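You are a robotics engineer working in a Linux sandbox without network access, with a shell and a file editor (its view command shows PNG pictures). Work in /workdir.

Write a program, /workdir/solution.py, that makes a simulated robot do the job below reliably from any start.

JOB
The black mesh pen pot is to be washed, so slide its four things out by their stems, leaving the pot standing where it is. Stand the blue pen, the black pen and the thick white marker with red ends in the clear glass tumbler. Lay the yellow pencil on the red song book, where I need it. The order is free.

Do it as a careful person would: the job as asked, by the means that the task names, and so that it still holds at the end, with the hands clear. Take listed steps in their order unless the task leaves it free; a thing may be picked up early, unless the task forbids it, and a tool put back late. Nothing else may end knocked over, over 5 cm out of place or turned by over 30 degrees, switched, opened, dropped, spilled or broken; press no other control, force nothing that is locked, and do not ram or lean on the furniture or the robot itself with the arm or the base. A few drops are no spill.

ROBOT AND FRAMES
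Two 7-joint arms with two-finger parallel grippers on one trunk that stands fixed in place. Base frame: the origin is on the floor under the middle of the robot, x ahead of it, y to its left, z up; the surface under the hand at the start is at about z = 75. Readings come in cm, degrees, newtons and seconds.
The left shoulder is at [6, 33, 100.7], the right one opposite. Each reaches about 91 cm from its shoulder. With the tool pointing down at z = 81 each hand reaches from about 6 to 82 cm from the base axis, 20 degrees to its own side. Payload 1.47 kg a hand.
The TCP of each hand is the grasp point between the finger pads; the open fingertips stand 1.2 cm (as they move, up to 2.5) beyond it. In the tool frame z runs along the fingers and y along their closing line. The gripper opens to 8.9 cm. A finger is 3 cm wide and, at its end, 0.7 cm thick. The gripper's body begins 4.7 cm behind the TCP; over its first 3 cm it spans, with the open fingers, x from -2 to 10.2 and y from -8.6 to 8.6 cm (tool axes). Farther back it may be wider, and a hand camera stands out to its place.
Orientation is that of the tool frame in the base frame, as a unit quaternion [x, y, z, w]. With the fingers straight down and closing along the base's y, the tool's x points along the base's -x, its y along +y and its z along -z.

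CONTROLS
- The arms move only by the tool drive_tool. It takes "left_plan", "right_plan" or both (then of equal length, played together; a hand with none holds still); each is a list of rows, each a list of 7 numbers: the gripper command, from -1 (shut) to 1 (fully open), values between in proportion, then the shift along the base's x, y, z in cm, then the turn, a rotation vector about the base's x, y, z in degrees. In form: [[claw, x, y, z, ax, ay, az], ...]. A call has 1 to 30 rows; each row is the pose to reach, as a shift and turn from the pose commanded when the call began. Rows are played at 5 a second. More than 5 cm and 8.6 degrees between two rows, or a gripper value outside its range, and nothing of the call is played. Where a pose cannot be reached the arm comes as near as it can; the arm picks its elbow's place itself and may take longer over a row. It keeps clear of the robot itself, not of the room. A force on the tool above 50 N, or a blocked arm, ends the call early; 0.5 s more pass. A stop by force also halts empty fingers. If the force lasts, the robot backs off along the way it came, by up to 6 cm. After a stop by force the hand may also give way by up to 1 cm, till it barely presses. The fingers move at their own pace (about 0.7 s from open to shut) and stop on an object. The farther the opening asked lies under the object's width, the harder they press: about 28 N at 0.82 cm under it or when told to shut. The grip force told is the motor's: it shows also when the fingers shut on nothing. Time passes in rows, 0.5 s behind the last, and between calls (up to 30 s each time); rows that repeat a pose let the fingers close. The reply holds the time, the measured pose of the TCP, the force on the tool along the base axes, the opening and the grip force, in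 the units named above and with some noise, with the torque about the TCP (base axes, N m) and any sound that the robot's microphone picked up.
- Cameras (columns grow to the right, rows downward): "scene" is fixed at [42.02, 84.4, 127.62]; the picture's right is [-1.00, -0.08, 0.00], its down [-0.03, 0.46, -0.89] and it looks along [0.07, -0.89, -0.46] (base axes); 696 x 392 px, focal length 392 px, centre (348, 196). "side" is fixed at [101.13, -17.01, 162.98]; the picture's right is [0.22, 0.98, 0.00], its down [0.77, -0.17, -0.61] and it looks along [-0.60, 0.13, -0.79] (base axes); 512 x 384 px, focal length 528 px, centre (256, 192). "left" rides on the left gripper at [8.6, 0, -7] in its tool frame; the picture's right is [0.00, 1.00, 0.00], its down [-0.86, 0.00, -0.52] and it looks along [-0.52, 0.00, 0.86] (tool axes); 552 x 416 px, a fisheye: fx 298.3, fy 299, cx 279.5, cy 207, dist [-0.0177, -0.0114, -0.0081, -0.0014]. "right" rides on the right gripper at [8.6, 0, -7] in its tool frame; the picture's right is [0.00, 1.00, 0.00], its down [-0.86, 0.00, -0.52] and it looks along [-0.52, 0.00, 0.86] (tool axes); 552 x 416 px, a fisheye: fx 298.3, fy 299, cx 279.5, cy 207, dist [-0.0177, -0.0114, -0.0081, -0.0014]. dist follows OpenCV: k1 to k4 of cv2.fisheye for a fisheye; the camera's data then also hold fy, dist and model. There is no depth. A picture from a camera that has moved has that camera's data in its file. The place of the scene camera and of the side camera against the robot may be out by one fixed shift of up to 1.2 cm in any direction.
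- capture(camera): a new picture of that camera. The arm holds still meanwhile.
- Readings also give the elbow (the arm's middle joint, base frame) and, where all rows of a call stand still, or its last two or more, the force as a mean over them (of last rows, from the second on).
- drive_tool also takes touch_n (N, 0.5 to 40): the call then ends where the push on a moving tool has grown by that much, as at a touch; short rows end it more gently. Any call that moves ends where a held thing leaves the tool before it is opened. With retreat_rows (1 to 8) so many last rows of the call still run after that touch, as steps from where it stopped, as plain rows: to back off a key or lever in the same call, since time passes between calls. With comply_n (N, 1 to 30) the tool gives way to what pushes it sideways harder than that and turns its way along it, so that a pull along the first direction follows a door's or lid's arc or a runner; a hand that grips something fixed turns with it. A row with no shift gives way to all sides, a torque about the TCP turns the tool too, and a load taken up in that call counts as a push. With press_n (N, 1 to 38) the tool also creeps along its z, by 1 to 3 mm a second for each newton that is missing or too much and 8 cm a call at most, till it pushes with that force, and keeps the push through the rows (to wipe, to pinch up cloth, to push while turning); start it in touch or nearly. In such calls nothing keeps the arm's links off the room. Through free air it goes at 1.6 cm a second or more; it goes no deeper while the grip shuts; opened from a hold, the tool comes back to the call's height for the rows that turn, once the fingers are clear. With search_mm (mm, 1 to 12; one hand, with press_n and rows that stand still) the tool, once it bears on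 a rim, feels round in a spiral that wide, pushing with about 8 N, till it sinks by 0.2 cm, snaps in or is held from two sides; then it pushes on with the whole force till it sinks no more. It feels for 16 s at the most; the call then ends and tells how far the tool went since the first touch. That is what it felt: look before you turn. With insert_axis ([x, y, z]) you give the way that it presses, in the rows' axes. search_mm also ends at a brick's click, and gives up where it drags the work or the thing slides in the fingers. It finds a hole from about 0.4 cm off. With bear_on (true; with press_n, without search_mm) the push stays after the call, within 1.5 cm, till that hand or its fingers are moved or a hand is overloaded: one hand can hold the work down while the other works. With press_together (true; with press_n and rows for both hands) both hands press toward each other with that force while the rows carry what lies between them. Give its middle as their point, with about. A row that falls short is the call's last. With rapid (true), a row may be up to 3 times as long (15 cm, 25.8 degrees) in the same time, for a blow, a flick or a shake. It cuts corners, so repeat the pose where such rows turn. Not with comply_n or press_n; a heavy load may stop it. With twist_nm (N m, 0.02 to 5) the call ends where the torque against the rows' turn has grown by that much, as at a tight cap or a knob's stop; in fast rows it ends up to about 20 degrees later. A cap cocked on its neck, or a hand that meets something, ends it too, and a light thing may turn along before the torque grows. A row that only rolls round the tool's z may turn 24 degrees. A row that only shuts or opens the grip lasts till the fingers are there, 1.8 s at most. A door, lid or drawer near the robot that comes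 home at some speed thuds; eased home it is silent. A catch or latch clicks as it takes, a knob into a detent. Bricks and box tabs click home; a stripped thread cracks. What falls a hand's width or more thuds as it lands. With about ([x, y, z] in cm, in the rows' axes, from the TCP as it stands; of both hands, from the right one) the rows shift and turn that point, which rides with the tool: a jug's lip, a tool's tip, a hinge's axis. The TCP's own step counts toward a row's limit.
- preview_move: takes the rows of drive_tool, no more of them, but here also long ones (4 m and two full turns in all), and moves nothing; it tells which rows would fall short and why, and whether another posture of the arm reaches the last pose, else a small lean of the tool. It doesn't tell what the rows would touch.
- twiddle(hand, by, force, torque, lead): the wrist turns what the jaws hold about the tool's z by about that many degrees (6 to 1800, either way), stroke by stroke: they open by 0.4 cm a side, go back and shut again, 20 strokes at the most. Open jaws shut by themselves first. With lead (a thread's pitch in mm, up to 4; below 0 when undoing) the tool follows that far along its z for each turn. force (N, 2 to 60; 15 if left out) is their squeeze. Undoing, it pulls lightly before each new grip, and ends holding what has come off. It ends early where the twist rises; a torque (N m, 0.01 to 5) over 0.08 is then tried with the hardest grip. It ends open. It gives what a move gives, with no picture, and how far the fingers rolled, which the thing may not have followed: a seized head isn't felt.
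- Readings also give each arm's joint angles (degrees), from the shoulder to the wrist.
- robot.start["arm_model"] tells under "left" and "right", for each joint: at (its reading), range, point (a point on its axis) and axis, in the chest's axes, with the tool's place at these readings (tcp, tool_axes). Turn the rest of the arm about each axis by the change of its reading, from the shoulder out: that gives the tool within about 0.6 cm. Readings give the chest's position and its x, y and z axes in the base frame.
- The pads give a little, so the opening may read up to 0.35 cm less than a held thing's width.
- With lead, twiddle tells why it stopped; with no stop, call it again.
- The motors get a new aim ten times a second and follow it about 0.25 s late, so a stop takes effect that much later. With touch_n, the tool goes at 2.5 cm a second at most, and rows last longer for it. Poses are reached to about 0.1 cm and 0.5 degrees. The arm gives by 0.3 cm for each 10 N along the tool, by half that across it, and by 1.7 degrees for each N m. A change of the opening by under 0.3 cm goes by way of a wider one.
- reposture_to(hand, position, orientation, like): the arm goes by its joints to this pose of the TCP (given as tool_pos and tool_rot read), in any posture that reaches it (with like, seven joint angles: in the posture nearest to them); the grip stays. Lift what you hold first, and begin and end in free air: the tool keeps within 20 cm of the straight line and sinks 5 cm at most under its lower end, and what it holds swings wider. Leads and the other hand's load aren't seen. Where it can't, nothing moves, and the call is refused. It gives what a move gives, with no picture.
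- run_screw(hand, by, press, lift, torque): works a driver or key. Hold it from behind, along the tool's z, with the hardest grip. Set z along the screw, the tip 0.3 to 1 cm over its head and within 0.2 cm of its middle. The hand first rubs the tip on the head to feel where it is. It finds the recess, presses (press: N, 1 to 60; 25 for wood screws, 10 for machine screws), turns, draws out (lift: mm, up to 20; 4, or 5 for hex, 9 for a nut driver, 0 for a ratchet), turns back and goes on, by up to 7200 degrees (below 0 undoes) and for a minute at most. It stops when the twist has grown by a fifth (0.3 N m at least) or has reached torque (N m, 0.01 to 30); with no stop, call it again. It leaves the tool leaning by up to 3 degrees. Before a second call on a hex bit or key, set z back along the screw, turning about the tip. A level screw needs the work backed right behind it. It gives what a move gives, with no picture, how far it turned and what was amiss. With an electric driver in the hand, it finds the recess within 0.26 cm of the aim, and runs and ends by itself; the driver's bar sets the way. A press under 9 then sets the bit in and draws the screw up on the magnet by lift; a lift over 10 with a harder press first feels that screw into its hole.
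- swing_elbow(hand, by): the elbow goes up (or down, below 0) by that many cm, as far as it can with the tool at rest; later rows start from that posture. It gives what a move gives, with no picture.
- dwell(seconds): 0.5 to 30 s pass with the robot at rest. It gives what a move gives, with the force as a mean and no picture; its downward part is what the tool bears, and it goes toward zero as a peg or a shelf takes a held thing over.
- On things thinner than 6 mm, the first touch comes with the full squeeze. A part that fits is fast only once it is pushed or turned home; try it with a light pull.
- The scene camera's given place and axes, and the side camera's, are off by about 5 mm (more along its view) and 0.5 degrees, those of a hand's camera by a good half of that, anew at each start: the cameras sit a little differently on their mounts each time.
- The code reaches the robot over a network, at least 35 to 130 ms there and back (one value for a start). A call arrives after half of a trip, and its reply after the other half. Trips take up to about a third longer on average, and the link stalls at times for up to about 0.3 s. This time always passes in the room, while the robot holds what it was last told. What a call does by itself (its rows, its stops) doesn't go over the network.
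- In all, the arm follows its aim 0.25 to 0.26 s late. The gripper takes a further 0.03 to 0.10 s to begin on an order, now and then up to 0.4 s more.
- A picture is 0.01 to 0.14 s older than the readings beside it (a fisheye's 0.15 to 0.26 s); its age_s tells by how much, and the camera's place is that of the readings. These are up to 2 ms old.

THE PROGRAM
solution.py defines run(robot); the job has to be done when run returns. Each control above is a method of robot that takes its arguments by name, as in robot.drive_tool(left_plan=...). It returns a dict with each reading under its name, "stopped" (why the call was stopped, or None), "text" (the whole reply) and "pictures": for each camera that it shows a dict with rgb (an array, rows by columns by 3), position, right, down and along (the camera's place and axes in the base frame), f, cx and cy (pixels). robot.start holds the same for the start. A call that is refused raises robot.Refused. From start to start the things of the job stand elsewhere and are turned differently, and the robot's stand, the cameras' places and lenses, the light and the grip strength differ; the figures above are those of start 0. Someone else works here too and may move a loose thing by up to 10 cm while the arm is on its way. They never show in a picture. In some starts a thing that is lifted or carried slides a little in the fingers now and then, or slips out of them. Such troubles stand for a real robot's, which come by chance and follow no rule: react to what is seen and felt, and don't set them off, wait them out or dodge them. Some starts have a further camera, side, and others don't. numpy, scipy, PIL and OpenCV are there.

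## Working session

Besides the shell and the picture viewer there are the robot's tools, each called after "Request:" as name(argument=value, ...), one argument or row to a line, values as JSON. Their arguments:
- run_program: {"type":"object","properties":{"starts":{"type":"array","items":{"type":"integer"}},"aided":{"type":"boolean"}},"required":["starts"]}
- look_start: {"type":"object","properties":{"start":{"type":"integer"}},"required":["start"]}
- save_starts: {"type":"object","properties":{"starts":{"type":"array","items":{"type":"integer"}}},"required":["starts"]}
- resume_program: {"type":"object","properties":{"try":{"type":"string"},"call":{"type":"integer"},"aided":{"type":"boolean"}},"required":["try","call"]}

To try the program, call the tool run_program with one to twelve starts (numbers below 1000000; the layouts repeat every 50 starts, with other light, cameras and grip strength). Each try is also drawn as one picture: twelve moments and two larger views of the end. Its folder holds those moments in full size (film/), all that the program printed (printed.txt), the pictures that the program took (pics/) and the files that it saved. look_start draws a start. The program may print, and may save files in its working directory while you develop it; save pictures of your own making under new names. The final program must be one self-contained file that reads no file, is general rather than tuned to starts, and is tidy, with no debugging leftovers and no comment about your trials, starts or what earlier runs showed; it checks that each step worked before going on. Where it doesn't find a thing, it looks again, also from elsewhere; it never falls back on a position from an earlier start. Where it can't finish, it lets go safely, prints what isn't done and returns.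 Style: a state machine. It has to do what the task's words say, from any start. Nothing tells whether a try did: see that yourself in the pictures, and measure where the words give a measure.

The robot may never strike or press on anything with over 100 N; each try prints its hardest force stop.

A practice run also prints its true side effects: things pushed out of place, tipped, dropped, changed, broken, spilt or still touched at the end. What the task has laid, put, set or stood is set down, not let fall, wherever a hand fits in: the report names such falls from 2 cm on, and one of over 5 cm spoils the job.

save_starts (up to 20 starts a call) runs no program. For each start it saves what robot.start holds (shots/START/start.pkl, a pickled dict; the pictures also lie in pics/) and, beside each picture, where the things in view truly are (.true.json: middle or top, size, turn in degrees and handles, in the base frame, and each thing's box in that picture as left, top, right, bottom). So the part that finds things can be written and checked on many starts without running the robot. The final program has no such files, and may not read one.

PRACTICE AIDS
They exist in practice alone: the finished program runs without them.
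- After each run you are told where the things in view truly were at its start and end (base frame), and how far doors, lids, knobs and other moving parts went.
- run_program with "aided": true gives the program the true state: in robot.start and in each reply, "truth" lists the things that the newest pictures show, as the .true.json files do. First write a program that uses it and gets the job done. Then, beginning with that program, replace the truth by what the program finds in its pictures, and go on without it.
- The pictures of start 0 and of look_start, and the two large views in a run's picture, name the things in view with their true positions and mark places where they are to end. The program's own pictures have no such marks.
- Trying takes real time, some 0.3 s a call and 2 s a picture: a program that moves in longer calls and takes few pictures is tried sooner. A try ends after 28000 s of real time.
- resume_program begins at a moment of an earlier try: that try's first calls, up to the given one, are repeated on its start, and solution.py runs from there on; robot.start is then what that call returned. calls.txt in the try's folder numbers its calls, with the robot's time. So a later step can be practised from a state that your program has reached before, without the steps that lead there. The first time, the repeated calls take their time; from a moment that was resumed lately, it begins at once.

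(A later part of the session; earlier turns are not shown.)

Request:
run_program(
  starts=[100,101,103,105,106,108,111,113,116,118],
  aided=true,
)

```text
start 100: the program ran to its end; ended at 605 s after 303 calls; force stops 0; side effects: pen pot marker4 was dropped, not set down; pen pot pen1 was dropped, not set down; pen pot pen3 was dropped, not set down; picture: runs/016_start100/film.png
truly, at the start (base frame, cm): pencil middle [62.8, 3.4, 83.9], turned 151.0 degrees; song book middle [48.2, 27.4, 75.7], turned -52.0 degrees; pen middle [59.9, 2.2, 82.5], turned 92.0 degrees; tumbler middle [56.1, -29.0, 79.6], turned 59.0 degrees; marker pen middle [60.2, 6.6, 82.1], turned 17.0 degrees; pen middle [62.5, 6.3, 82.5], turned -154.0 degrees; pen pot middle [60.0, 5.0, 79.9], turned -90.0 degrees
truly, at the end (base frame, cm): pencil middle [48.2, 27.6, 76.8], turned -134.0 degrees; song book middle [48.2, 27.4, 75.7], turned -52.0 degrees; pen middle [59.1, -28.9, 83.2], turned -179.0 degrees; tumbler middle [56.1, -29.0, 79.6], turned 59.0 degrees; marker pen middle [54.2, -27.1, 82.9], turned -36.0 degrees; pen middle [56.7, -31.9, 83.2], turned -75.0 degrees
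truly, parts that move: highest b key turns from 0 (shut) to 3 (open) degrees: -0 at the start, -0 to -0 on the way, -0 at the end; top c key turns from 0 (shut) to 3 (open) degrees: -0 at the start, -0 to -0 on the way, -0 at the end; highest a key turns from 0 (shut) to 3 (open) degrees: -0 at the start, -0 to -0 on the way, -0 at the end; highest a sharp key turns from 0 (shut) to 3 (open) degrees: -0 at the start, -0 to -0 on the way, -0 at the end; highest g key turns from 0 (shut) to 3 (open) degrees: -0 at the start, -0 to -0 on the way, -0 at the end; highest g sharp key turns from 0 (shut) to 3 (open) degrees: -0 at the start, -0 to -0 on the way, -0 at the end; highest f key turns from 0 (shut) to 3 (open) degrees: -0 at the start, -0 to -0 on the way, -0 at the end; highest f sharp key turns from 0 (shut) to 3 (open) degrees: -0 at the start, -0 to -0 on the way, -0 at the end
(rehearsed drop)
The marker slipped out of the fingers.
(rehearsed drop)
The blue pen slipped out of the fingers.
(rehearsed drop)
The black pen slipped out of the fingers.
Done: the three pens stand in the tumbler and the pencil lies on the book.

start 101: the program ran to its end; ended at 979 s after 504 calls; force stops 0; side effects: pen pot pencil2 was dropped, not set down; pen pot marker4 was dropped, not set down; pen pot pen3 was dropped, not set down; picture: runs/016_start101/film.png
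truly, at the start (base frame, cm): pencil middle [62.8, -1.6, 83.9], turned 151.0 degrees; song book middle [50.7, 31.3, 75.7], turned -93.0 degrees; pen middle [59.9, -2.8, 82.5], turned 92.0 degrees; tumbler middle [61.6, -42.2, 79.6], turned -17.0 degrees; marker pen middle [60.2, 1.6, 82.1], turned 17.0 degrees; pen middle [62.5, 1.3, 82.5], turned -154.0 degrees; pen pot middle [60.0, 0.0, 79.9], turned -90.0 degrees; top c key middle [71.5, 31.6, 81.0], turned to -0.0 degrees (shut 0.0, open 3.0); highest b key middle [70.7, 33.7, 81.0], turned to -0.0 degrees (shut 0.0, open 3.0); highest a key middle [70.6, 36.2, 81.0], turned to -0.0 degrees (shut 0.0, open 3.0); highest a sharp key middle [74.1, 34.8, 82.3], turned to -0.0 degrees (shut 0.0, open 3.0); highest g key middle [70.6, 38.7, 81.0], turned to -0.0 degrees (shut 0.0, open 3.0); highest g sharp key middle [74.1, 37.4, 82.3], turned to -0.0 degrees (shut 0.0, open 3.0)
truly, at the end (base frame, cm): pencil middle [51.0, 30.9, 76.8], turned 176.0 degrees; song book middle [50.7, 31.3, 75.7], turned -93.0 degrees; pen middle [62.9, -42.8, 81.8], turned -178.0 degrees; tumbler middle [61.6, -42.2, 79.6], turned -16.0 degrees; marker pen middle [63.2, -40.2, 82.9], turned -129.0 degrees; pen middle [60.5, -43.4, 82.0], turned -96.0 degrees
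truly, parts that move: top c key turns from 0 (shut) to 3 (open) degrees: -0 at the start, -0 to -0 on the way, -0 at the end; highest b key turns from 0 (shut) to 3 (open) degrees: -0 at the start, -0 to -0 on the way, -0 at the end; highest a key turns from 0 (shut) to 3 (open) degrees: -0 at the start, -0 to -0 on the way, -0 at the end; highest a sharp key turns from 0 (shut) to 3 (open) degrees: -0 at the start, -0 to -0 on the way, -0 at the end; highest g key turns from 0 (shut) to 3 (open) degrees: -0 at the start, -0 to -0 on the way, -0 at the end; highest g sharp key turns from 0 (shut) to 3 (open) degrees: -0 at the start, -0 to -0 on the way, -0 at the end; highest f key turns from 0 (shut) to 3 (open) degrees: -0 at the start, -0 to -0 on the way, -0 at the end; highest e key turns from 0 (shut) to 3 (open) degrees: -0 at the start, -0 to -0 on the way, -0 at the end
(rehearsed drop)
The marker slipped out of the fingers.
(rehearsed drop)
The pencil slipped out of the fingers.
(rehearsed drop)
The black pen slipped out of the fingers.
Done: the three pens stand in the tumbler and the pencil lies on the book.

start 103: the program ran to its end; ended at 518 s after 272 calls; force stops 0; side effects: none; picture: runs/016_start103/film.png
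truly, at the start (base frame, cm): pencil middle [62.8, -6.6, 83.9], turned 151.0 degrees; song book middle [46.1, 37.5, 75.7], turned -85.0 degrees; pen middle [59.9, -7.8, 82.5], turned 92.0 degrees; tumbler middle [54.4, -40.7, 79.6], turned -54.0 degrees; marker pen middle [60.2, -3.3, 82.1], turned 17.0 degrees; pen middle [62.5, -3.7, 82.5], turned -154.0 degrees; pen pot middle [60.0, -5.0, 79.9], turned -90.0 degrees
truly, at the end (base frame, cm): pencil middle [47.3, 37.4, 76.8], turned -176.0 degrees; song book middle [46.1, 37.5, 75.7], turned -85.0 degrees; pen middle [55.4, -39.6, 82.0], turned -77.0 degrees; tumbler middle [54.4, -41.0, 79.6], turned -52.0 degrees; marker pen middle [54.9, -43.1, 82.9], turned -149.0 degrees; pen middle [53.4, -41.3, 81.8], turned 25.0 degrees
truly, parts that move: highest a key turns from 0 (shut) to 3 (open) degrees: -0 at the start, -0 to -0 on the way, -0 at the end; highest b key turns from 0 (shut) to 3 (open) degrees: -0 at the start, -0 to -0 on the way, -0 at the end; highest g key turns from 0 (shut) to 3 (open) degrees: -0 at the start, -0 to -0 on the way, -0 at the end; highest f key turns from 0 (shut) to 3 (open) degrees: -0 at the start, -0 to -0 on the way, -0 at the end; top c key turns from 0 (shut) to 3 (open) degrees: -0 at the start, -0 to -0 on the way, -0 at the end; highest e key turns from 0 (shut) to 3 (open) degrees: -0 at the start, -0 to -0 on the way, -0 at the end; highest a sharp key turns from 0 (shut) to 3 (open) degrees: -0 at the start, -0 to -0 on the way, -0 at the end; highest g sharp key turns from 0 (shut) to 3 (open) degrees: -0 at the start, -0 to -0 on the way, -0 at the end
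(rehearsed drop)
The marker slipped out of the fingers.
(rehearsed drop)
The blue pen slipped out of the fingers.
(rehearsed drop)
The pencil slipped out of the fingers.
Done: the three pens stand in the tumbler and the pencil lies on the book.

start 105: the program ran to its end; ended at 565 s after 309 calls; force stops 0; side effects: none; picture: runs/016_start105/film.png
truly, at the start (base frame, cm): pencil middle [62.8, -1.6, 83.9], turned 151.0 degrees; song book middle [48.7, 29.5, 75.7], turned 148.0 degrees; pen middle [59.9, -2.8, 82.5], turned 92.0 degrees; tumbler middle [56.5, -13.7, 79.6], turned 34.0 degrees; marker pen middle [60.2, 1.7, 82.1], turned 17.0 degrees; pen middle [62.5, 1.3, 82.5], turned -154.0 degrees; pen pot middle [60.0, 0.0, 79.9], turned -90.0 degrees
truly, at the end (base frame, cm): pencil middle [49.1, 29.8, 76.8], turned -120.0 degrees; song book middle [48.7, 29.5, 75.7], turned 148.0 degrees; pen middle [54.0, -15.3, 83.1], turned 48.0 degrees; tumbler middle [56.5, -13.7, 79.6], turned 34.0 degrees; marker pen middle [58.3, -15.4, 83.0], turned 135.0 degrees; pen middle [57.3, -10.8, 83.2], turned -102.0 degrees
truly, parts that move: highest b key turns from 0 (shut) to 3 (open) degrees: -0 at the start, -0 to -0 on the way, -0 at the end; highest a key turns from 0 (shut) to 3 (open) degrees: -0 at the start, -0 to -0 on the way, -0 at the end; top c key turns from 0 (shut) to 3 (open) degrees: -0 at the start, -0 to -0 on the way, -0 at the end; highest g key turns from 0 (shut) to 3 (open) degrees: -0 at the start, -0 to -0 on the way, -0 at the end; highest a sharp key turns from 0 (shut) to 3 (open) degrees: -0 at the start, -0 to -0 on the way, -0 at the end; highest f key turns from 0 (shut) to 3 (open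) degrees: -0 at the start, -0 to -0 on the way, -0 at the end; highest g sharp key turns from 0 (shut) to 3 (open) degrees: -0 at the start, -0 to -0 on the way, -0 at the end; highest e key turns from 0 (shut) to 3 (open) degrees: -0 at the start, -0 to -0 on the way, -0 at the end
(rehearsed drop)
The marker slipped out of the fingers.
(rehearsed drop)
The blue pen slipped out of the fingers.
(rehearsed drop)
The pencil slipped out of the fingers.
Done: the three pens stand in the tumbler and the pencil lies on the book.

start 106: the program ran to its end; ended at 517 s after 272 calls; force stops 0; side effects: none; picture: runs/016_start106/film.png
truly, at the start (base frame, cm): pencil middle [62.8, -1.6, 83.9], turned 151.0 degrees; song book middle [46.0, 33.3, 75.7], turned -66.0 degrees; pen middle [59.9, -2.8, 82.5], turned 92.0 degrees; tumbler middle [62.5, -32.5, 79.6], turned 172.0 degrees; marker pen middle [60.2, 1.7, 82.1], turned 17.0 degrees; pen middle [62.5, 1.3, 82.5], turned -154.0 degrees; pen pot middle [60.0, 0.0, 79.9], turned -90.0 degrees
truly, at the end (base frame, cm): pencil middle [45.8, 32.9, 76.8], turned 24.0 degrees; song book middle [46.0, 33.3, 75.7], turned -66.0 degrees; pen middle [60.2, -34.5, 83.1], turned 38.0 degrees; tumbler middle [62.5, -32.5, 79.6], turned 172.0 degrees; marker pen middle [64.8, -31.2, 83.0], turned -148.0 degrees; pen middle [64.0, -35.0, 83.2], turned -60.0 degrees
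truly, parts that move: highest b key turns from 0 (shut) to 3 (open) degrees: -0 at the start, -0 to -0 on the way, -0 at the end; highest a key turns from 0 (shut) to 3 (open) degrees: -0 at the start, -0 to -0 on the way, -0 at the end; top c key turns from 0 (shut) to 3 (open) degrees: -0 at the start, -0 to -0 on the way, -0 at the end; highest g key turns from 0 (shut) to 3 (open) degrees: -0 at the start, -0 to -0 on the way, -0 at the end; highest a sharp key turns from 0 (shut) to 3 (open) degrees: -0 at the start, -0 to -0 on the way, -0 at the end; highest f key turns from 0 (shut) to 3 (open) degrees: -0 at the start, -0 to -0 on the way, -0 at the end; highest g sharp key turns from 0 (shut) to 3 (open) degrees: -0 at the start, -0 to -0 on the way, -0 at the end; highest e key turns from 0 (shut) to 3 (open) degrees: -0 at the start, -0 to -0 on the way, -0 at the end
(rehearsed drop)
The blue pen slipped out of the fingers.
(rehearsed drop)
The pencil slipped out of the fingers.
(rehearsed drop)
The black pen slipped out of the fingers.
Done: the three pens stand in the tumbler and the pencil lies on the book.

start 108: the program ran to its end; ended at 679 s after 379 calls; force stops 0; side effects: pen pot pencil2 was dropped, not set down; pencil was let fall 15 cm into its place; picture: runs/016_start108/film.png
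truly, at the start (base frame, cm): pencil middle [62.8, -1.6, 83.9], turned 151.0 degrees; song book middle [47.8, 22.1, 75.7], turned 12.0 degrees; pen middle [59.9, -2.8, 82.5], turned 92.0 degrees; tumbler middle [61.9, -21.7, 79.6], turned 27.0 degrees; marker pen middle [60.2, 1.7, 82.1], turned 17.0 degrees; pen middle [62.5, 1.3, 82.5], turned -154.0 degrees; pen pot middle [60.0, 0.0, 79.9], turned -90.0 degrees
truly, at the end (base frame, cm): pencil middle [57.5, 1.4, 85.1], turned 124.0 degrees; song book middle [47.8, 22.1, 75.7], turned 12.0 degrees; pen middle [61.8, -24.5, 83.2], turned 81.0 degrees; tumbler middle [61.9, -21.7, 79.6], turned 27.0 degrees; marker pen middle [64.1, -20.4, 82.9], turned -144.0 degrees; pen middle [57.6, -6.9, 75.6], turned -60.0 degrees
truly, parts that move: highest b key turns from 0 (shut) to 3 (open) degrees: -0 at the start, -0 to -0 on the way, -0 at the end; highest a key turns from 0 (shut) to 3 (open) degrees: -0 at the start, -0 to -0 on the way, -0 at the end; top c key turns from 0 (shut) to 3 (open) degrees: -0 at the start, -0 to -0 on the way, -0 at the end; highest g key turns from 0 (shut) to 3 (open) degrees: -0 at the start, -0 to -0 on the way, -0 at the end; highest a sharp key turns from 0 (shut) to 3 (open) degrees: -0 at the start, -0 to -0 on the way, -0 at the end; highest f key turns from 0 (shut) to 3 (open) degrees: -0 at the start, -0 to -0 on the way, -0 at the end; highest g sharp key turns from 0 (shut) to 3 (open) degrees: -0 at the start, -0 to -0 on the way, -0 at the end; highest e key turns from 0 (shut) to 3 (open) degrees: -0 at the start, -0 to -0 on the way, -0 at the end
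(rehearsed drop)
The pencil slipped out of the fingers.
(rehearsed drop)
The black pen slipped out of the fingers.
Not done: the pencil was not brought to the book.
Not done: the black pen was not brought to the tumbler.

start 111: the program ran to its end; ended at 399 s after 223 calls; force stops 0; side effects: none; picture: runs/016_start111/film.png
truly, at the start (base frame, cm): pencil middle [57.8, 3.4, 83.9], turned 151.0 degrees; song book middle [43.4, 26.1, 75.7], turned -128.0 degrees; pen middle [54.9, 2.2, 82.5], turned 92.0 degrees; tumbler middle [54.8, -26.3, 79.6], turned -157.0 degrees; marker pen middle [55.2, 6.6, 82.1], turned 17.0 degrees; pen middle [57.5, 6.3, 82.5], turned -154.0 degrees; pen pot middle [55.0, 5.0, 79.9], turned -90.0 degrees
truly, at the end (base frame, cm): pencil middle [44.2, 25.4, 76.8], turned 140.0 degrees; song book middle [43.4, 26.1, 75.7], turned -128.0 degrees; pen middle [54.6, -29.1, 83.2], turned 80.0 degrees; tumbler middle [54.8, -26.3, 79.6], turned -157.0 degrees; marker pen middle [57.2, -25.5, 83.0], turned -162.0 degrees; pen middle [53.5, -23.7, 83.2], turned -62.0 degrees; highest b key middle [65.7, 38.7, 81.0], turned to -0.0 degrees (shut 0.0, open 3.0); highest a key middle [65.6, 41.2, 81.0], turned to -0.0 degrees (shut 0.0, open 3.0); highest g key middle [65.6, 43.7, 81.0], turned to -0.0 degrees (shut 0.0, open 3.0); top c key middle [66.5, 36.6, 81.0], turned to -0.0 degrees (shut 0.0, open 3.0); highest f key middle [65.7, 46.2, 81.0], turned to -0.0 degrees (shut 0.0, open 3.0); highest e key middle [65.8, 48.1, 81.0], turned to -0.0 degrees (shut 0.0, open 3.0); highest a sharp key middle [69.1, 39.8, 82.3], turned to -0.0 degrees (shut 0.0, open 3.0); highest g sharp key middle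 [69.1, 42.4, 82.3], turned to -0.0 degrees (shut 0.0, open 3.0); highest d key middle [65.8, 50.7, 81.0], turned to -0.0 degrees (shut 0.0, open 3.0); highest f sharp key middle [69.1, 45.1, 82.3], turned to -0.0 degrees (shut 0.0, open 3.0)
truly, parts that move: highest b key turns from 0 (shut) to 3 (open) degrees: -0 at the start, -0 to -0 on the way, -0 at the end; highest a key turns from 0 (shut) to 3 (open) degrees: -0 at the start, -0 to -0 on the way, -0 at the end; highest g key turns from 0 (shut) to 3 (open) degrees: -0 at the start, -0 to -0 on the way, -0 at the end; top c key turns from 0 (shut) to 3 (open) degrees: -0 at the start, -0 to -0 on the way, -0 at the end; highest f key turns from 0 (shut) to 3 (open) degrees: -0 at the start, -0 to -0 on the way, -0 at the end; highest e key turns from 0 (shut) to 3 (open) degrees: -0 at the start, -0 to -0 on the way, -0 at the end; highest a sharp key turns from 0 (shut) to 3 (open) degrees: -0 at the start, -0 to -0 on the way, -0 at the end; highest g sharp key turns from 0 (shut) to 3 (open) degrees: -0 at the start, -0 to -0 on the way, -0 at the end
(rehearsed drop)
The pencil slipped out of the fingers.
Done: the three pens stand in the tumbler and the pencil lies on the book.

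start 113: the program ran to its end; ended at 499 s after 257 calls; force stops 0; side effects: pen pot marker4 was dropped, not set down; picture: runs/016_start113/film.png
truly, at the start (base frame, cm): pencil middle [57.8, -6.6, 83.9], turned 151.0 degrees; song book middle [43.4, 16.1, 75.7], turned -151.0 degrees; pen middle [54.9, -7.8, 82.5], turned 92.0 degrees; tumbler middle [42.5, -28.2, 79.6], turned -109.0 degrees; marker pen middle [55.2, -3.4, 82.1], turned 17.0 degrees; pen middle [57.5, -3.7, 82.5], turned -154.0 degrees; pen pot middle [55.0, -5.0, 79.9], turned -90.0 degrees
truly, at the end (base frame, cm): pencil middle [43.5, 15.8, 76.8], turned 89.0 degrees; song book middle [43.4, 16.1, 75.7], turned -151.0 degrees; pen middle [42.4, -31.1, 83.2], turned 92.0 degrees; tumbler middle [42.5, -28.2, 79.6], turned -109.0 degrees; marker pen middle [44.9, -27.2, 82.9], turned -155.0 degrees; pen middle [41.0, -25.6, 83.2], turned -67.0 degrees; highest f key middle [65.7, 36.2, 81.0], turned to -0.0 degrees (shut 0.0, open 3.0); highest e key middle [65.8, 38.1, 81.0], turned to -0.0 degrees (shut 0.0, open 3.0); highest d key middle [65.8, 40.7, 81.0], turned to -0.0 degrees (shut 0.0, open 3.0); highest g key middle [65.6, 33.7, 81.0], turned to -0.0 degrees (shut 0.0, open 3.0); highest c key middle [65.8, 43.2, 81.0], turned to -0.0 degrees (shut 0.0, open 3.0); highest a key middle [65.6, 31.2, 81.0], turned to -0.0 degrees (shut 0.0, open 3.0); high b key middle [65.7, 45.1, 81.0], turned to -0.0 degrees (shut 0.0, open 3.0); highest b key middle [65.7, 28.7, 81.0], turned to -0.0 degrees (shut 0.0, open 3.0); high a key middle [65.7, 47.6, 81.0], turned to -0.0 degrees (shut 0.0, open 3.0); highest d sharp key middle [69.1, 39.3, 82.3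], turned to -0.0 degrees (shut 0.0, open 3.0)
truly, parts that move: highest f key turns from 0 (shut) to 3 (open) degrees: -0 at the start, -0 to -0 on the way, -0 at the end; highest e key turns from 0 (shut) to 3 (open) degrees: -0 at the start, -0 to -0 on the way, -0 at the end; highest d key turns from 0 (shut) to 3 (open) degrees: -0 at the start, -0 to -0 on the way, -0 at the end; highest g key turns from 0 (shut) to 3 (open) degrees: -0 at the start, -0 to -0 on the way, -0 at the end; highest c key turns from 0 (shut) to 3 (open) degrees: -0 at the start, -0 to -0 on the way, -0 at the end; highest a key turns from 0 (shut) to 3 (open) degrees: -0 at the start, -0 to -0 on the way, -0 at the end; high b key turns from 0 (shut) to 3 (open) degrees: -0 at the start, -0 to -0 on the way, -0 at the end; highest b key turns from 0 (shut) to 3 (open) degrees: -0 at the start, -0 to -0 on the way, -0 at the end
(rehearsed drop)
The marker slipped out of the fingers.
(rehearsed drop)
The blue pen slipped out of the fingers.
Done: the three pens stand in the tumbler and the pencil lies on the book.

start 116: the program ran to its end; ended at 572 s after 309 calls; force stops 0; side effects: none; picture: runs/016_start116/film.png
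truly, at the start (base frame, cm): pencil middle [67.8, -1.6, 83.9], turned 151.0 degrees; song book middle [53.1, 18.4, 75.7], turned 123.0 degrees; pen middle [64.9, -2.8, 82.5], turned 92.0 degrees; tumbler middle [62.0, -16.9, 79.6], turned -131.0 degrees; marker pen middle [65.2, 1.6, 82.1], turned 17.0 degrees; pen middle [67.5, 1.3, 82.5], turned -154.0 degrees; pen pot middle [65.0, 0.0, 79.9], turned -90.0 degrees
truly, at the end (base frame, cm): pencil middle [53.3, 18.7, 76.8], turned -148.0 degrees; song book middle [53.1, 18.4, 75.7], turned 123.0 degrees; pen middle [64.0, -18.9, 83.2], turned 131.0 degrees; tumbler middle [62.0, -16.9, 79.6], turned -131.0 degrees; marker pen middle [62.7, -14.4, 82.9], turned -105.0 degrees; pen middle [59.4, -18.4, 83.1], turned 33.0 degrees
truly, parts that move: highest b key turns from 0 (shut) to 3 (open) degrees: -0 at the start, -0 to -0 on the way, -0 at the end; highest a key turns from 0 (shut) to 3 (open) degrees: -0 at the start, -0 to -0 on the way, -0 at the end; top c key turns from 0 (shut) to 3 (open) degrees: -0 at the start, -0 to -0 on the way, -0 at the end; highest g key turns from 0 (shut) to 3 (open) degrees: -0 at the start, -0 to -0 on the way, -0 at the end; highest f key turns from 0 (shut) to 3 (open) degrees: -0 at the start, -0 to -0 on the way, -0 at the end; highest a sharp key turns from 0 (shut) to 3 (open) degrees: -0 at the start, -0 to -0 on the way, -0 at the end; highest e key turns from 0 (shut) to 3 (open) degrees: -0 at the start, -0 to -0 on the way, -0 at the end; highest g sharp key turns from 0 (shut) to 3 (open) degrees: -0 at the start, -0 to -0 on the way, -0 at the end
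(rehearsed drop)
The marker slipped out of the fingers.
(rehearsed drop)
The pencil slipped out of the fingers.
(rehearsed drop)
The black pen slipped out of the fingers.
Done: the three pens stand in the tumbler and the pencil lies on the book.

start 118: the program ran to its end; ended at 555 s after 300 calls; force stops 0; side effects: none; picture: runs/016_start118/film.png
truly, at the start (base frame, cm): pencil middle [57.8, -1.6, 83.9], turned 151.0 degrees; song book middle [42.0, 23.6, 75.7], turned -121.0 degrees; pen middle [54.9, -2.8, 82.5], turned 92.0 degrees; tumbler middle [54.5, -25.5, 79.6], turned 36.0 degrees; marker pen middle [55.2, 1.6, 82.1], turned 17.0 degrees; pen middle [57.5, 1.3, 82.5], turned -154.0 degrees; pen pot middle [55.0, 0.0, 79.9], turned -90.0 degrees
truly, at the end (base frame, cm): pencil middle [42.4, 23.3, 76.8], turned 138.0 degrees; song book middle [42.0, 23.6, 75.7], turned -121.0 degrees; pen middle [51.8, -26.9, 83.2], turned -148.0 degrees; tumbler middle [54.5, -25.5, 79.6], turned 36.0 degrees; marker pen middle [56.6, -26.8, 82.9], turned -36.0 degrees; pen middle [54.8, -22.5, 83.2], turned -96.0 degrees; highest g key middle [65.6, 38.7, 81.0], turned to -0.0 degrees (shut 0.0, open 3.0); highest a key middle [65.6, 36.2, 81.0], turned to -0.0 degrees (shut 0.0, open 3.0); highest f key middle [65.7, 41.2, 81.0], turned to -0.0 degrees (shut 0.0, open 3.0); highest b key middle [65.7, 33.7, 81.0], turned to -0.0 degrees (shut 0.0, open 3.0); highest e key middle [65.8, 43.1, 81.0], turned to -0.0 degrees (shut 0.0, open 3.0); highest d key middle [65.8, 45.7, 81.0], turned to -0.0 degrees (shut 0.0, open 3.0); top c key middle [66.5, 31.6, 81.0], turned to -0.0 degrees (shut 0.0, open 3.0); highest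 c key middle [65.8, 48.2, 81.0], turned to -0.0 degrees (shut 0.0, open 3.0); highest g sharp key middle [69.1, 37.4, 82.3], turned to -0.0 degrees (shut 0.0, open 3.0); high b key middle [65.7, 50.1, 81.0], turned to -0.0 degrees (shut 0.0, open 3.0)
truly, parts that move: highest g key turns from 0 (shut) to 3 (open) degrees: -0 at the start, -0 to -0 on the way, -0 at the end; highest a key turns from 0 (shut) to 3 (open) degrees: -0 at the start, -0 to -0 on the way, -0 at the end; highest f key turns from 0 (shut) to 3 (open) degrees: -0 at the start, -0 to -0 on the way, -0 at the end; highest b key turns from 0 (shut) to 3 (open) degrees: -0 at the start, -0 to -0 on the way, -0 at the end; highest e key turns from 0 (shut) to 3 (open) degrees: -0 at the start, -0 to -0 on the way, -0 at the end; highest d key turns from 0 (shut) to 3 (open) degrees: -0 at the start, -0 to -0 on the way, -0 at the end; top c key turns from 0 (shut) to 3 (open) degrees: -0 at the start, -0 to -0 on the way, -0 at the end; highest c key turns from 0 (shut) to 3 (open) degrees: -0 at the start, -0 to -0 on the way, -0 at the end
(rehearsed drop)
The marker slipped out of the fingers.
(rehearsed drop)
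The blue pen slipped out of the fingers.
(rehearsed drop)
The pencil slipped out of the fingers.
Done: the three pens stand in the tumbler and the pencil lies on the book.
```

```bash
cd /workdir && ./brief.sh 016_start108 016_start101; cat brief.sh tr.sh; wc -l src/*.py
```

```text
=== 016_start108
[ 0.0 0] ## SURVEY None
[ 77.2 48] grasp marker right roll 120 slant 12 dist 1.5 across -0.6 hold 2.03 room 0.51
[ 91.2 53] shut 1.69 [ 0.1 -0.02 0.1 ]
[ 97.4 56] held slide w 1.69 ERR [ 0.01 -0.22 -0.04] [87.9, 101.7] yaw -145.0 tilt 83
[104.8 58] set TOUCH [-0.01 -0.11 0.28] w 1.69
[142.2 86] grasp blue pen right roll 105 slant 12 dist 2.0 across -0.6 hold 2.48 room 1.00
[154.5 91] shut 1.01 [-0.16 0.05 0.06]
[160.3 94] held slide w 1.01 ERR [ 0.18 -0.24 0.27] [87.8, 102.1] yaw 86.0 tilt 96
[167.3 96] set TOUCH [0.09 0.11 0.58] w 1.01
[218.6 128] grasp pencil left roll 225 slant 55 dist 2.5 across 0.5 hold 2.53 room 1.00
[229.9 133] shut 0.73 [ 0.09 0. -0.13]
[235.3 135] REHEARSED DROP [ 58.02 3.35 107.42]
[238.2 137] ## SEARCH pencil
[269.6 158] rod lying 4 pencil score -0.09 mid [62.78 -2.92 81.92] axis [ 0.62 -0.02 -0.79] ERR [ 5.28 -4.32 -3.18] [84.6, 85.6] yaw 124.0 tilt 111
[327.9 190] rod lying 6 pencil score -0.04 mid [62.43 1.03 75.39] axis [-0.5 0.86 -0. ] ERR [ 4.93 -0.37 -9.71] [84.6, 85.6] yaw 124.0 tilt 111
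[350.0 203] grasp black pen right roll 135 slant 24 dist 2.0 across 0.6 hold 2.40 room 1.00
[362.2 208] shut 0.99 [-0.12 -0.16 0.16]
[368.9 210] REHEARSED DROP [ 60.37 -14.55 101.59]
[371.8 212] ## SEARCH black pen
[406.3 233] rod lying 4 black pen score 0.51 mid [57.12 -6.2 75.5 ] axis [-0.51 0.86 0. ] ERR [-0.48 0.7 -0.1 ] [74.9, 76.3] yaw -60.0 tilt 108
[406.3 233] no grasp black pen right best 2.234723428722546 1.0
[406.3 233] no grasp black pen left best 2.234723428722546 1.0
[406.3 233] no grasp black pen right best 2.234723428722546 1.0
[406.3 233] no grasp black pen left best 2.234723428722546 1.0
[417.6 236] ## SEARCH pencil
[451.0 257] rod lying 4 pencil score -0.09 mid [62.79 -3.26 82.02] axis [-0.6 -0.05 0.8 ] ERR [ 5.29 -4.66 -3.08] [84.6, 85.6] yaw 124.0 tilt 111
[503.6 289] rod lying 6 pencil score -0.12 mid [65.34 -0.95 75.4 ] axis [-0.58 0.82 0. ] ERR [ 7.84 -2.35 -9.7 ] [84.6, 85.6] yaw 124.0 tilt 111
[524.4 299] rod lying 4 black pen score 0.50 mid [57.2 -6.2 75.59] axis [-0.51 0.86 0.01] ERR [-0.4 0.7 -0.01] [74.9, 76.3] yaw -60.0 tilt 108
[524.4 299] no grasp black pen right best 2.665875764308877 1.0
[524.4 299] no grasp black pen left best 2.665875764308877 1.0
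[524.4 299] no grasp black pen right best 2.665875764308877 1.0
[524.4 299] no grasp black pen left best 2.665875764308877 1.0
[535.1 302] ## SEARCH pencil
[568.1 323] rod lying 4 pencil score -0.09 mid [62.81 -3.07 81.99] axis [-0.6 -0.09 0.8 ] ERR [ 5.31 -4.47 -3.11] [84.6, 85.6] yaw 124.0 tilt 111
[614.9 349] rod lying 4 pencil score -0.07 mid [62.07 -1.71 75.38] axis [ 0.54 -0.84 0. ] ERR [ 4.57 -3.11 -9.72] [84.6, 85.6] yaw 124.0 tilt 111
[633.7 358] rod lying 4 black pen score 0.51 mid [57.48 -6.72 75.57] axis [ 0.51 -0.86 -0.01] ERR [-0.12 0.18 -0.03] [74.9, 76.3] yaw -60.0 tilt 108
[633.7 358] no grasp black pen right best -inf 1.0
[633.7 358] no grasp black pen left best -inf 1.0
[633.7 358] no grasp black pen right best -inf 1.0
[633.7 358] no grasp black pen left best -inf 1.0
[648.9 367] rod lying 4 black pen score 0.48 mid [57.52 -6.73 75.51] axis [ 0.5 -0.87 -0. ] ERR [-0.08 0.17 -0.09] [74.9, 76.3] yaw -60.0 tilt 108
[648.9 367] no grasp black pen right best -inf 1.0
[648.9 367] no grasp black pen left best -inf 1.0
[648.9 367] no grasp black pen right best -inf 1.0
[648.9 367] no grasp black pen left best -inf 1.0
[668.6 377] rod lying 4 pencil score -0.11 mid [56.18 6.33 82.3 ] axis [-0.53 -0.13 0.83] ERR [-1.32 4.93 -2.8 ] [84.6, 85.6] yaw 124.0 tilt 111
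[678.5 379] cpu 50.402213725
=== 016_start101
[ 0.0 0] ## SURVEY None
[ 83.2 51] grasp marker right roll 105 slant 12 dist 1.5 across -0.6 hold 2.03 room 0.59
[ 95.0 55] shut 1.69 [-0.06 -0.07 -0.03]
[100.9 57] REHEARSED DROP [ 60.27 -7.1 107.82]
[104.0 59] ## SEARCH marker
[137.8 80] rod lying 4 marker score 0.50 mid [60.8 -7.5 81.75] axis [ 0.02 0.02 -1. ] ERR [-0.2 -0.1 0.05] [75.0, 88.5] yaw -3.0 tilt 90
[137.8 80] grasp marker right roll 345 slant 12 dist 2.5 across -0.6 hold 2.92 room 1.00
[156.4 85] shut 1.68 [-0.03 0.08 0.07]
[162.7 88] held slide w 1.68 ERR [-0.13 -0.2 0.02] [88.0, 101.8] yaw -130.0 tilt 86
[170.2 90] set TOUCH [-0.03 -0.06 0.29] w 1.68
[210.9 119] grasp blue pen right roll 30 slant 12 dist 2.0 across -0.6 hold 2.48 room 1.00
[222.0 123] shut 0.99 [-0.06 0.19 0. ]
[229.6 126] held slide w 0.99 ERR [ 0.12 -0.11 0.34] [87.7, 102.0] yaw 104.0 tilt 95
[236.7 128] set TOUCH [0.04 0.1 0.54] w 0.99
[281.8 159] grasp pencil left roll 225 slant 55 dist 2.5 across 0.5 hold 2.53 room 1.00
[292.8 164] shut 0.76 [-0.05 -0.01 -0.01]
[298.3 166] REHEARSED DROP [ 58.82 5.03 107.19]
[301.7 168] ## SEARCH pencil
[333.7 189] rod lying 4 pencil score -0.01 mid [61.57 7.14 80.9 ] axis [-0.69 0.3 0.66] ERR [ 2.07 4.44 -4.2 ] [84.6, 85.6] yaw 111.0 tilt 9
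[392.0 220] rod lying 6 pencil score -0.04 mid [64.02 6.6 75.38] axis [ 0.4 -0.92 0. ] ERR [ 4.52 3.9 -9.72] [84.6, 85.6] yaw 111.0 tilt 9
[414.9 233] grasp black pen right roll 210 slant 24 dist 2.0 across 0.6 hold 2.40 room 0.90
[435.7 239] shut 1.17 [-0.03 0. 0.13]
[446.7 242] REHEARSED DROP [ 58.67 -37.11 105.43]
[449.9 244] ## SEARCH black pen
[484.4 265] rod lying 4 black pen score 0.33 mid [ 51.9 -31.29 75.5 ] axis [-0.8 0.59 0. ] ERR [-0.7 0.81 0. ] [74.9, 76.2] yaw -34.0 tilt 18
[484.4 265] grasp black pen right roll 180 slant 90 dist 2.4 across 0.0 hold 2.01 room 0.93
[492.2 269] shut 0.98 [ 0.03 -0.21 0.07]
[495.0 270] ## SIGHT_GOAL black pen
[502.0 274] held slide w 0.98 ERR [ 0.21 -0.06 -1.07] [89.0, 103.3] yaw 179.0 tilt 88
[510.6 276] set TOUCH [ 0.02 0. -0.78] w 0.98
[538.8 292] held slide w 0.98 ERR [ 0.07 0.04 -1. ] [89.1, 103.3] yaw 151.0 tilt 93
[547.5 294] set TOUCH [ 0. -0.05 -0.77] w 0.98
[575.7 310] held slide w 0.98 ERR [ 0.23 -0.06 -0.93] [89.0, 103.3] yaw 164.0 tilt 90
[584.3 312] set TOUCH [ 0.01 0.07 -0.76] w 0.98
[612.9 328] held slide w 0.98 ERR [ 0.08 0.01 -0.92] [89.1, 103.4] yaw 148.0 tilt 92
[621.4 330] set TOUCH [ 0.01 -0.03 -0.76] w 0.98
[649.5 346] held slide w 0.98 ERR [ 0.25 -0.12 -0.93] [89.0, 103.2] yaw 166.0 tilt 90
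[657.9 348] set TOUCH [-0.02 -0.07 -0.71] w 0.98
[679.2 362] ## LET_GO black pen
[679.2 362] ## SIGHT_GOAL black pen
[698.6 367] held slide w 0.98 ERR [ 0.1 0.01 -0.96] [89.5, 103.7] yaw 47.0 tilt 91
[707.0 369] set TOUCH [ 0.05 0.07 -0.07] w 0.98
[716.4 376] TRUE pen pot [60.0, 0.0, 79.9] -> [59.6, -0.4, 79.9] -94.0
[742.5 389] ## SEARCH pencil
[777.0 410] rod lying 4 pencil score 0.53 mid [52.62 4.34 75.38] axis [0.04 1. 0. ] ERR [ 0.12 0.34 -0.02] [74.9, 75.9] yaw 88.0 tilt 162
[777.0 410] grasp pencil left roll 180 slant 90 dist 3.5 across 0.0 hold 1.45 room 0.87
[786.9 414] shut 0.76 [-0.23 -0.06 -0.06]
[793.1 417] held slide w 0.76 ERR [-0.29 -0. -0.01] [88.2, 89.8] yaw 176.0 tilt 166
[801.3 419] set TOUCH [ 0.1 -0.03 -0.52] w 0.76
[822.9 431] rod lying 4 pencil score 0.51 mid [50.58 30.98 76.78] axis [-1. 0.07 0. ] ERR [-0.42 0.08 -0.02] [76.3, 77.3] yaw 176.0 tilt 162
[845.9 445] grasp black pen right roll 180 slant 24 dist 1.5 across 0.0 hold 2.10 room 0.71
[863.2 450] shut 0.77 [0.01 0. 0.06]
[866.4 452] ## SEARCH black pen
[885.6 464] grasp black pen right roll 180 slant 24 dist 1.5 across -0.6 hold 1.30 room 0.50
[901.8 469] shut 0.92 [ 0.1 0.07 -0.06]
[909.2 472] held slide w 0.92 ERR [-0.06 -0.77 0.8 ] [87.3, 101.4] yaw -140.0 tilt 99
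[916.2 474] set TOUCH [-0.06 0.14 0.85] w 0.92
[968.3 502] rod lying 4 pencil score 0.51 mid [50.55 30.96 76.77] axis [-1. 0.06 0. ] ERR [-0.45 0.06 -0.03] [76.3, 77.3] yaw 176.0 tilt 162
[978.7 504] cpu 75.739319212
#!/bin/bash
# key lines of runs
for r in "$@"; do echo "=== $r"; ./tr.sh $r | grep -E "REHEARSED|TRUE .*\] ->|grasp|shut|set |drive ended|SEARCH|SIGHT|LET_GO|SURVEY|rod lying|cpu|held" | sed -e 's/true z//' -e 's/the commanded pose is now the measured one//' -e 's/ foot .*//' -e 's/\(room [0-9.]*\) \[.*/\1/' -e 's/\(held slide.* w [0-9.]*\) .*ERR/\1 ERR/' -e 's/  */ /g' | grep -v "set down" | cut -c1-170; done
#!/bin/bash
# usage: tr.sh rundir [from] [to]
grep -v -E "route|says|mount|elbow|drive ended stopped in row.*changed by" runs/$1/trace.txt | sed -e 's/stopped in row [0-9]* ([a-z]* hand): the force on the tool changed by as much as was asked; the commanded pose now lies on the row.s line, as far along as the tool got/TOUCH/' | sed -n "${2:-1},${3:-400}p" | cut -c1-200
  265 src/a_base.py
  383 src/b_see.py
  454 src/c_move.py
  467 src/d_job.py
   64 src/exp2.py
   69 src/kin.py
   85 src/z_dev.py
 1787 total
```

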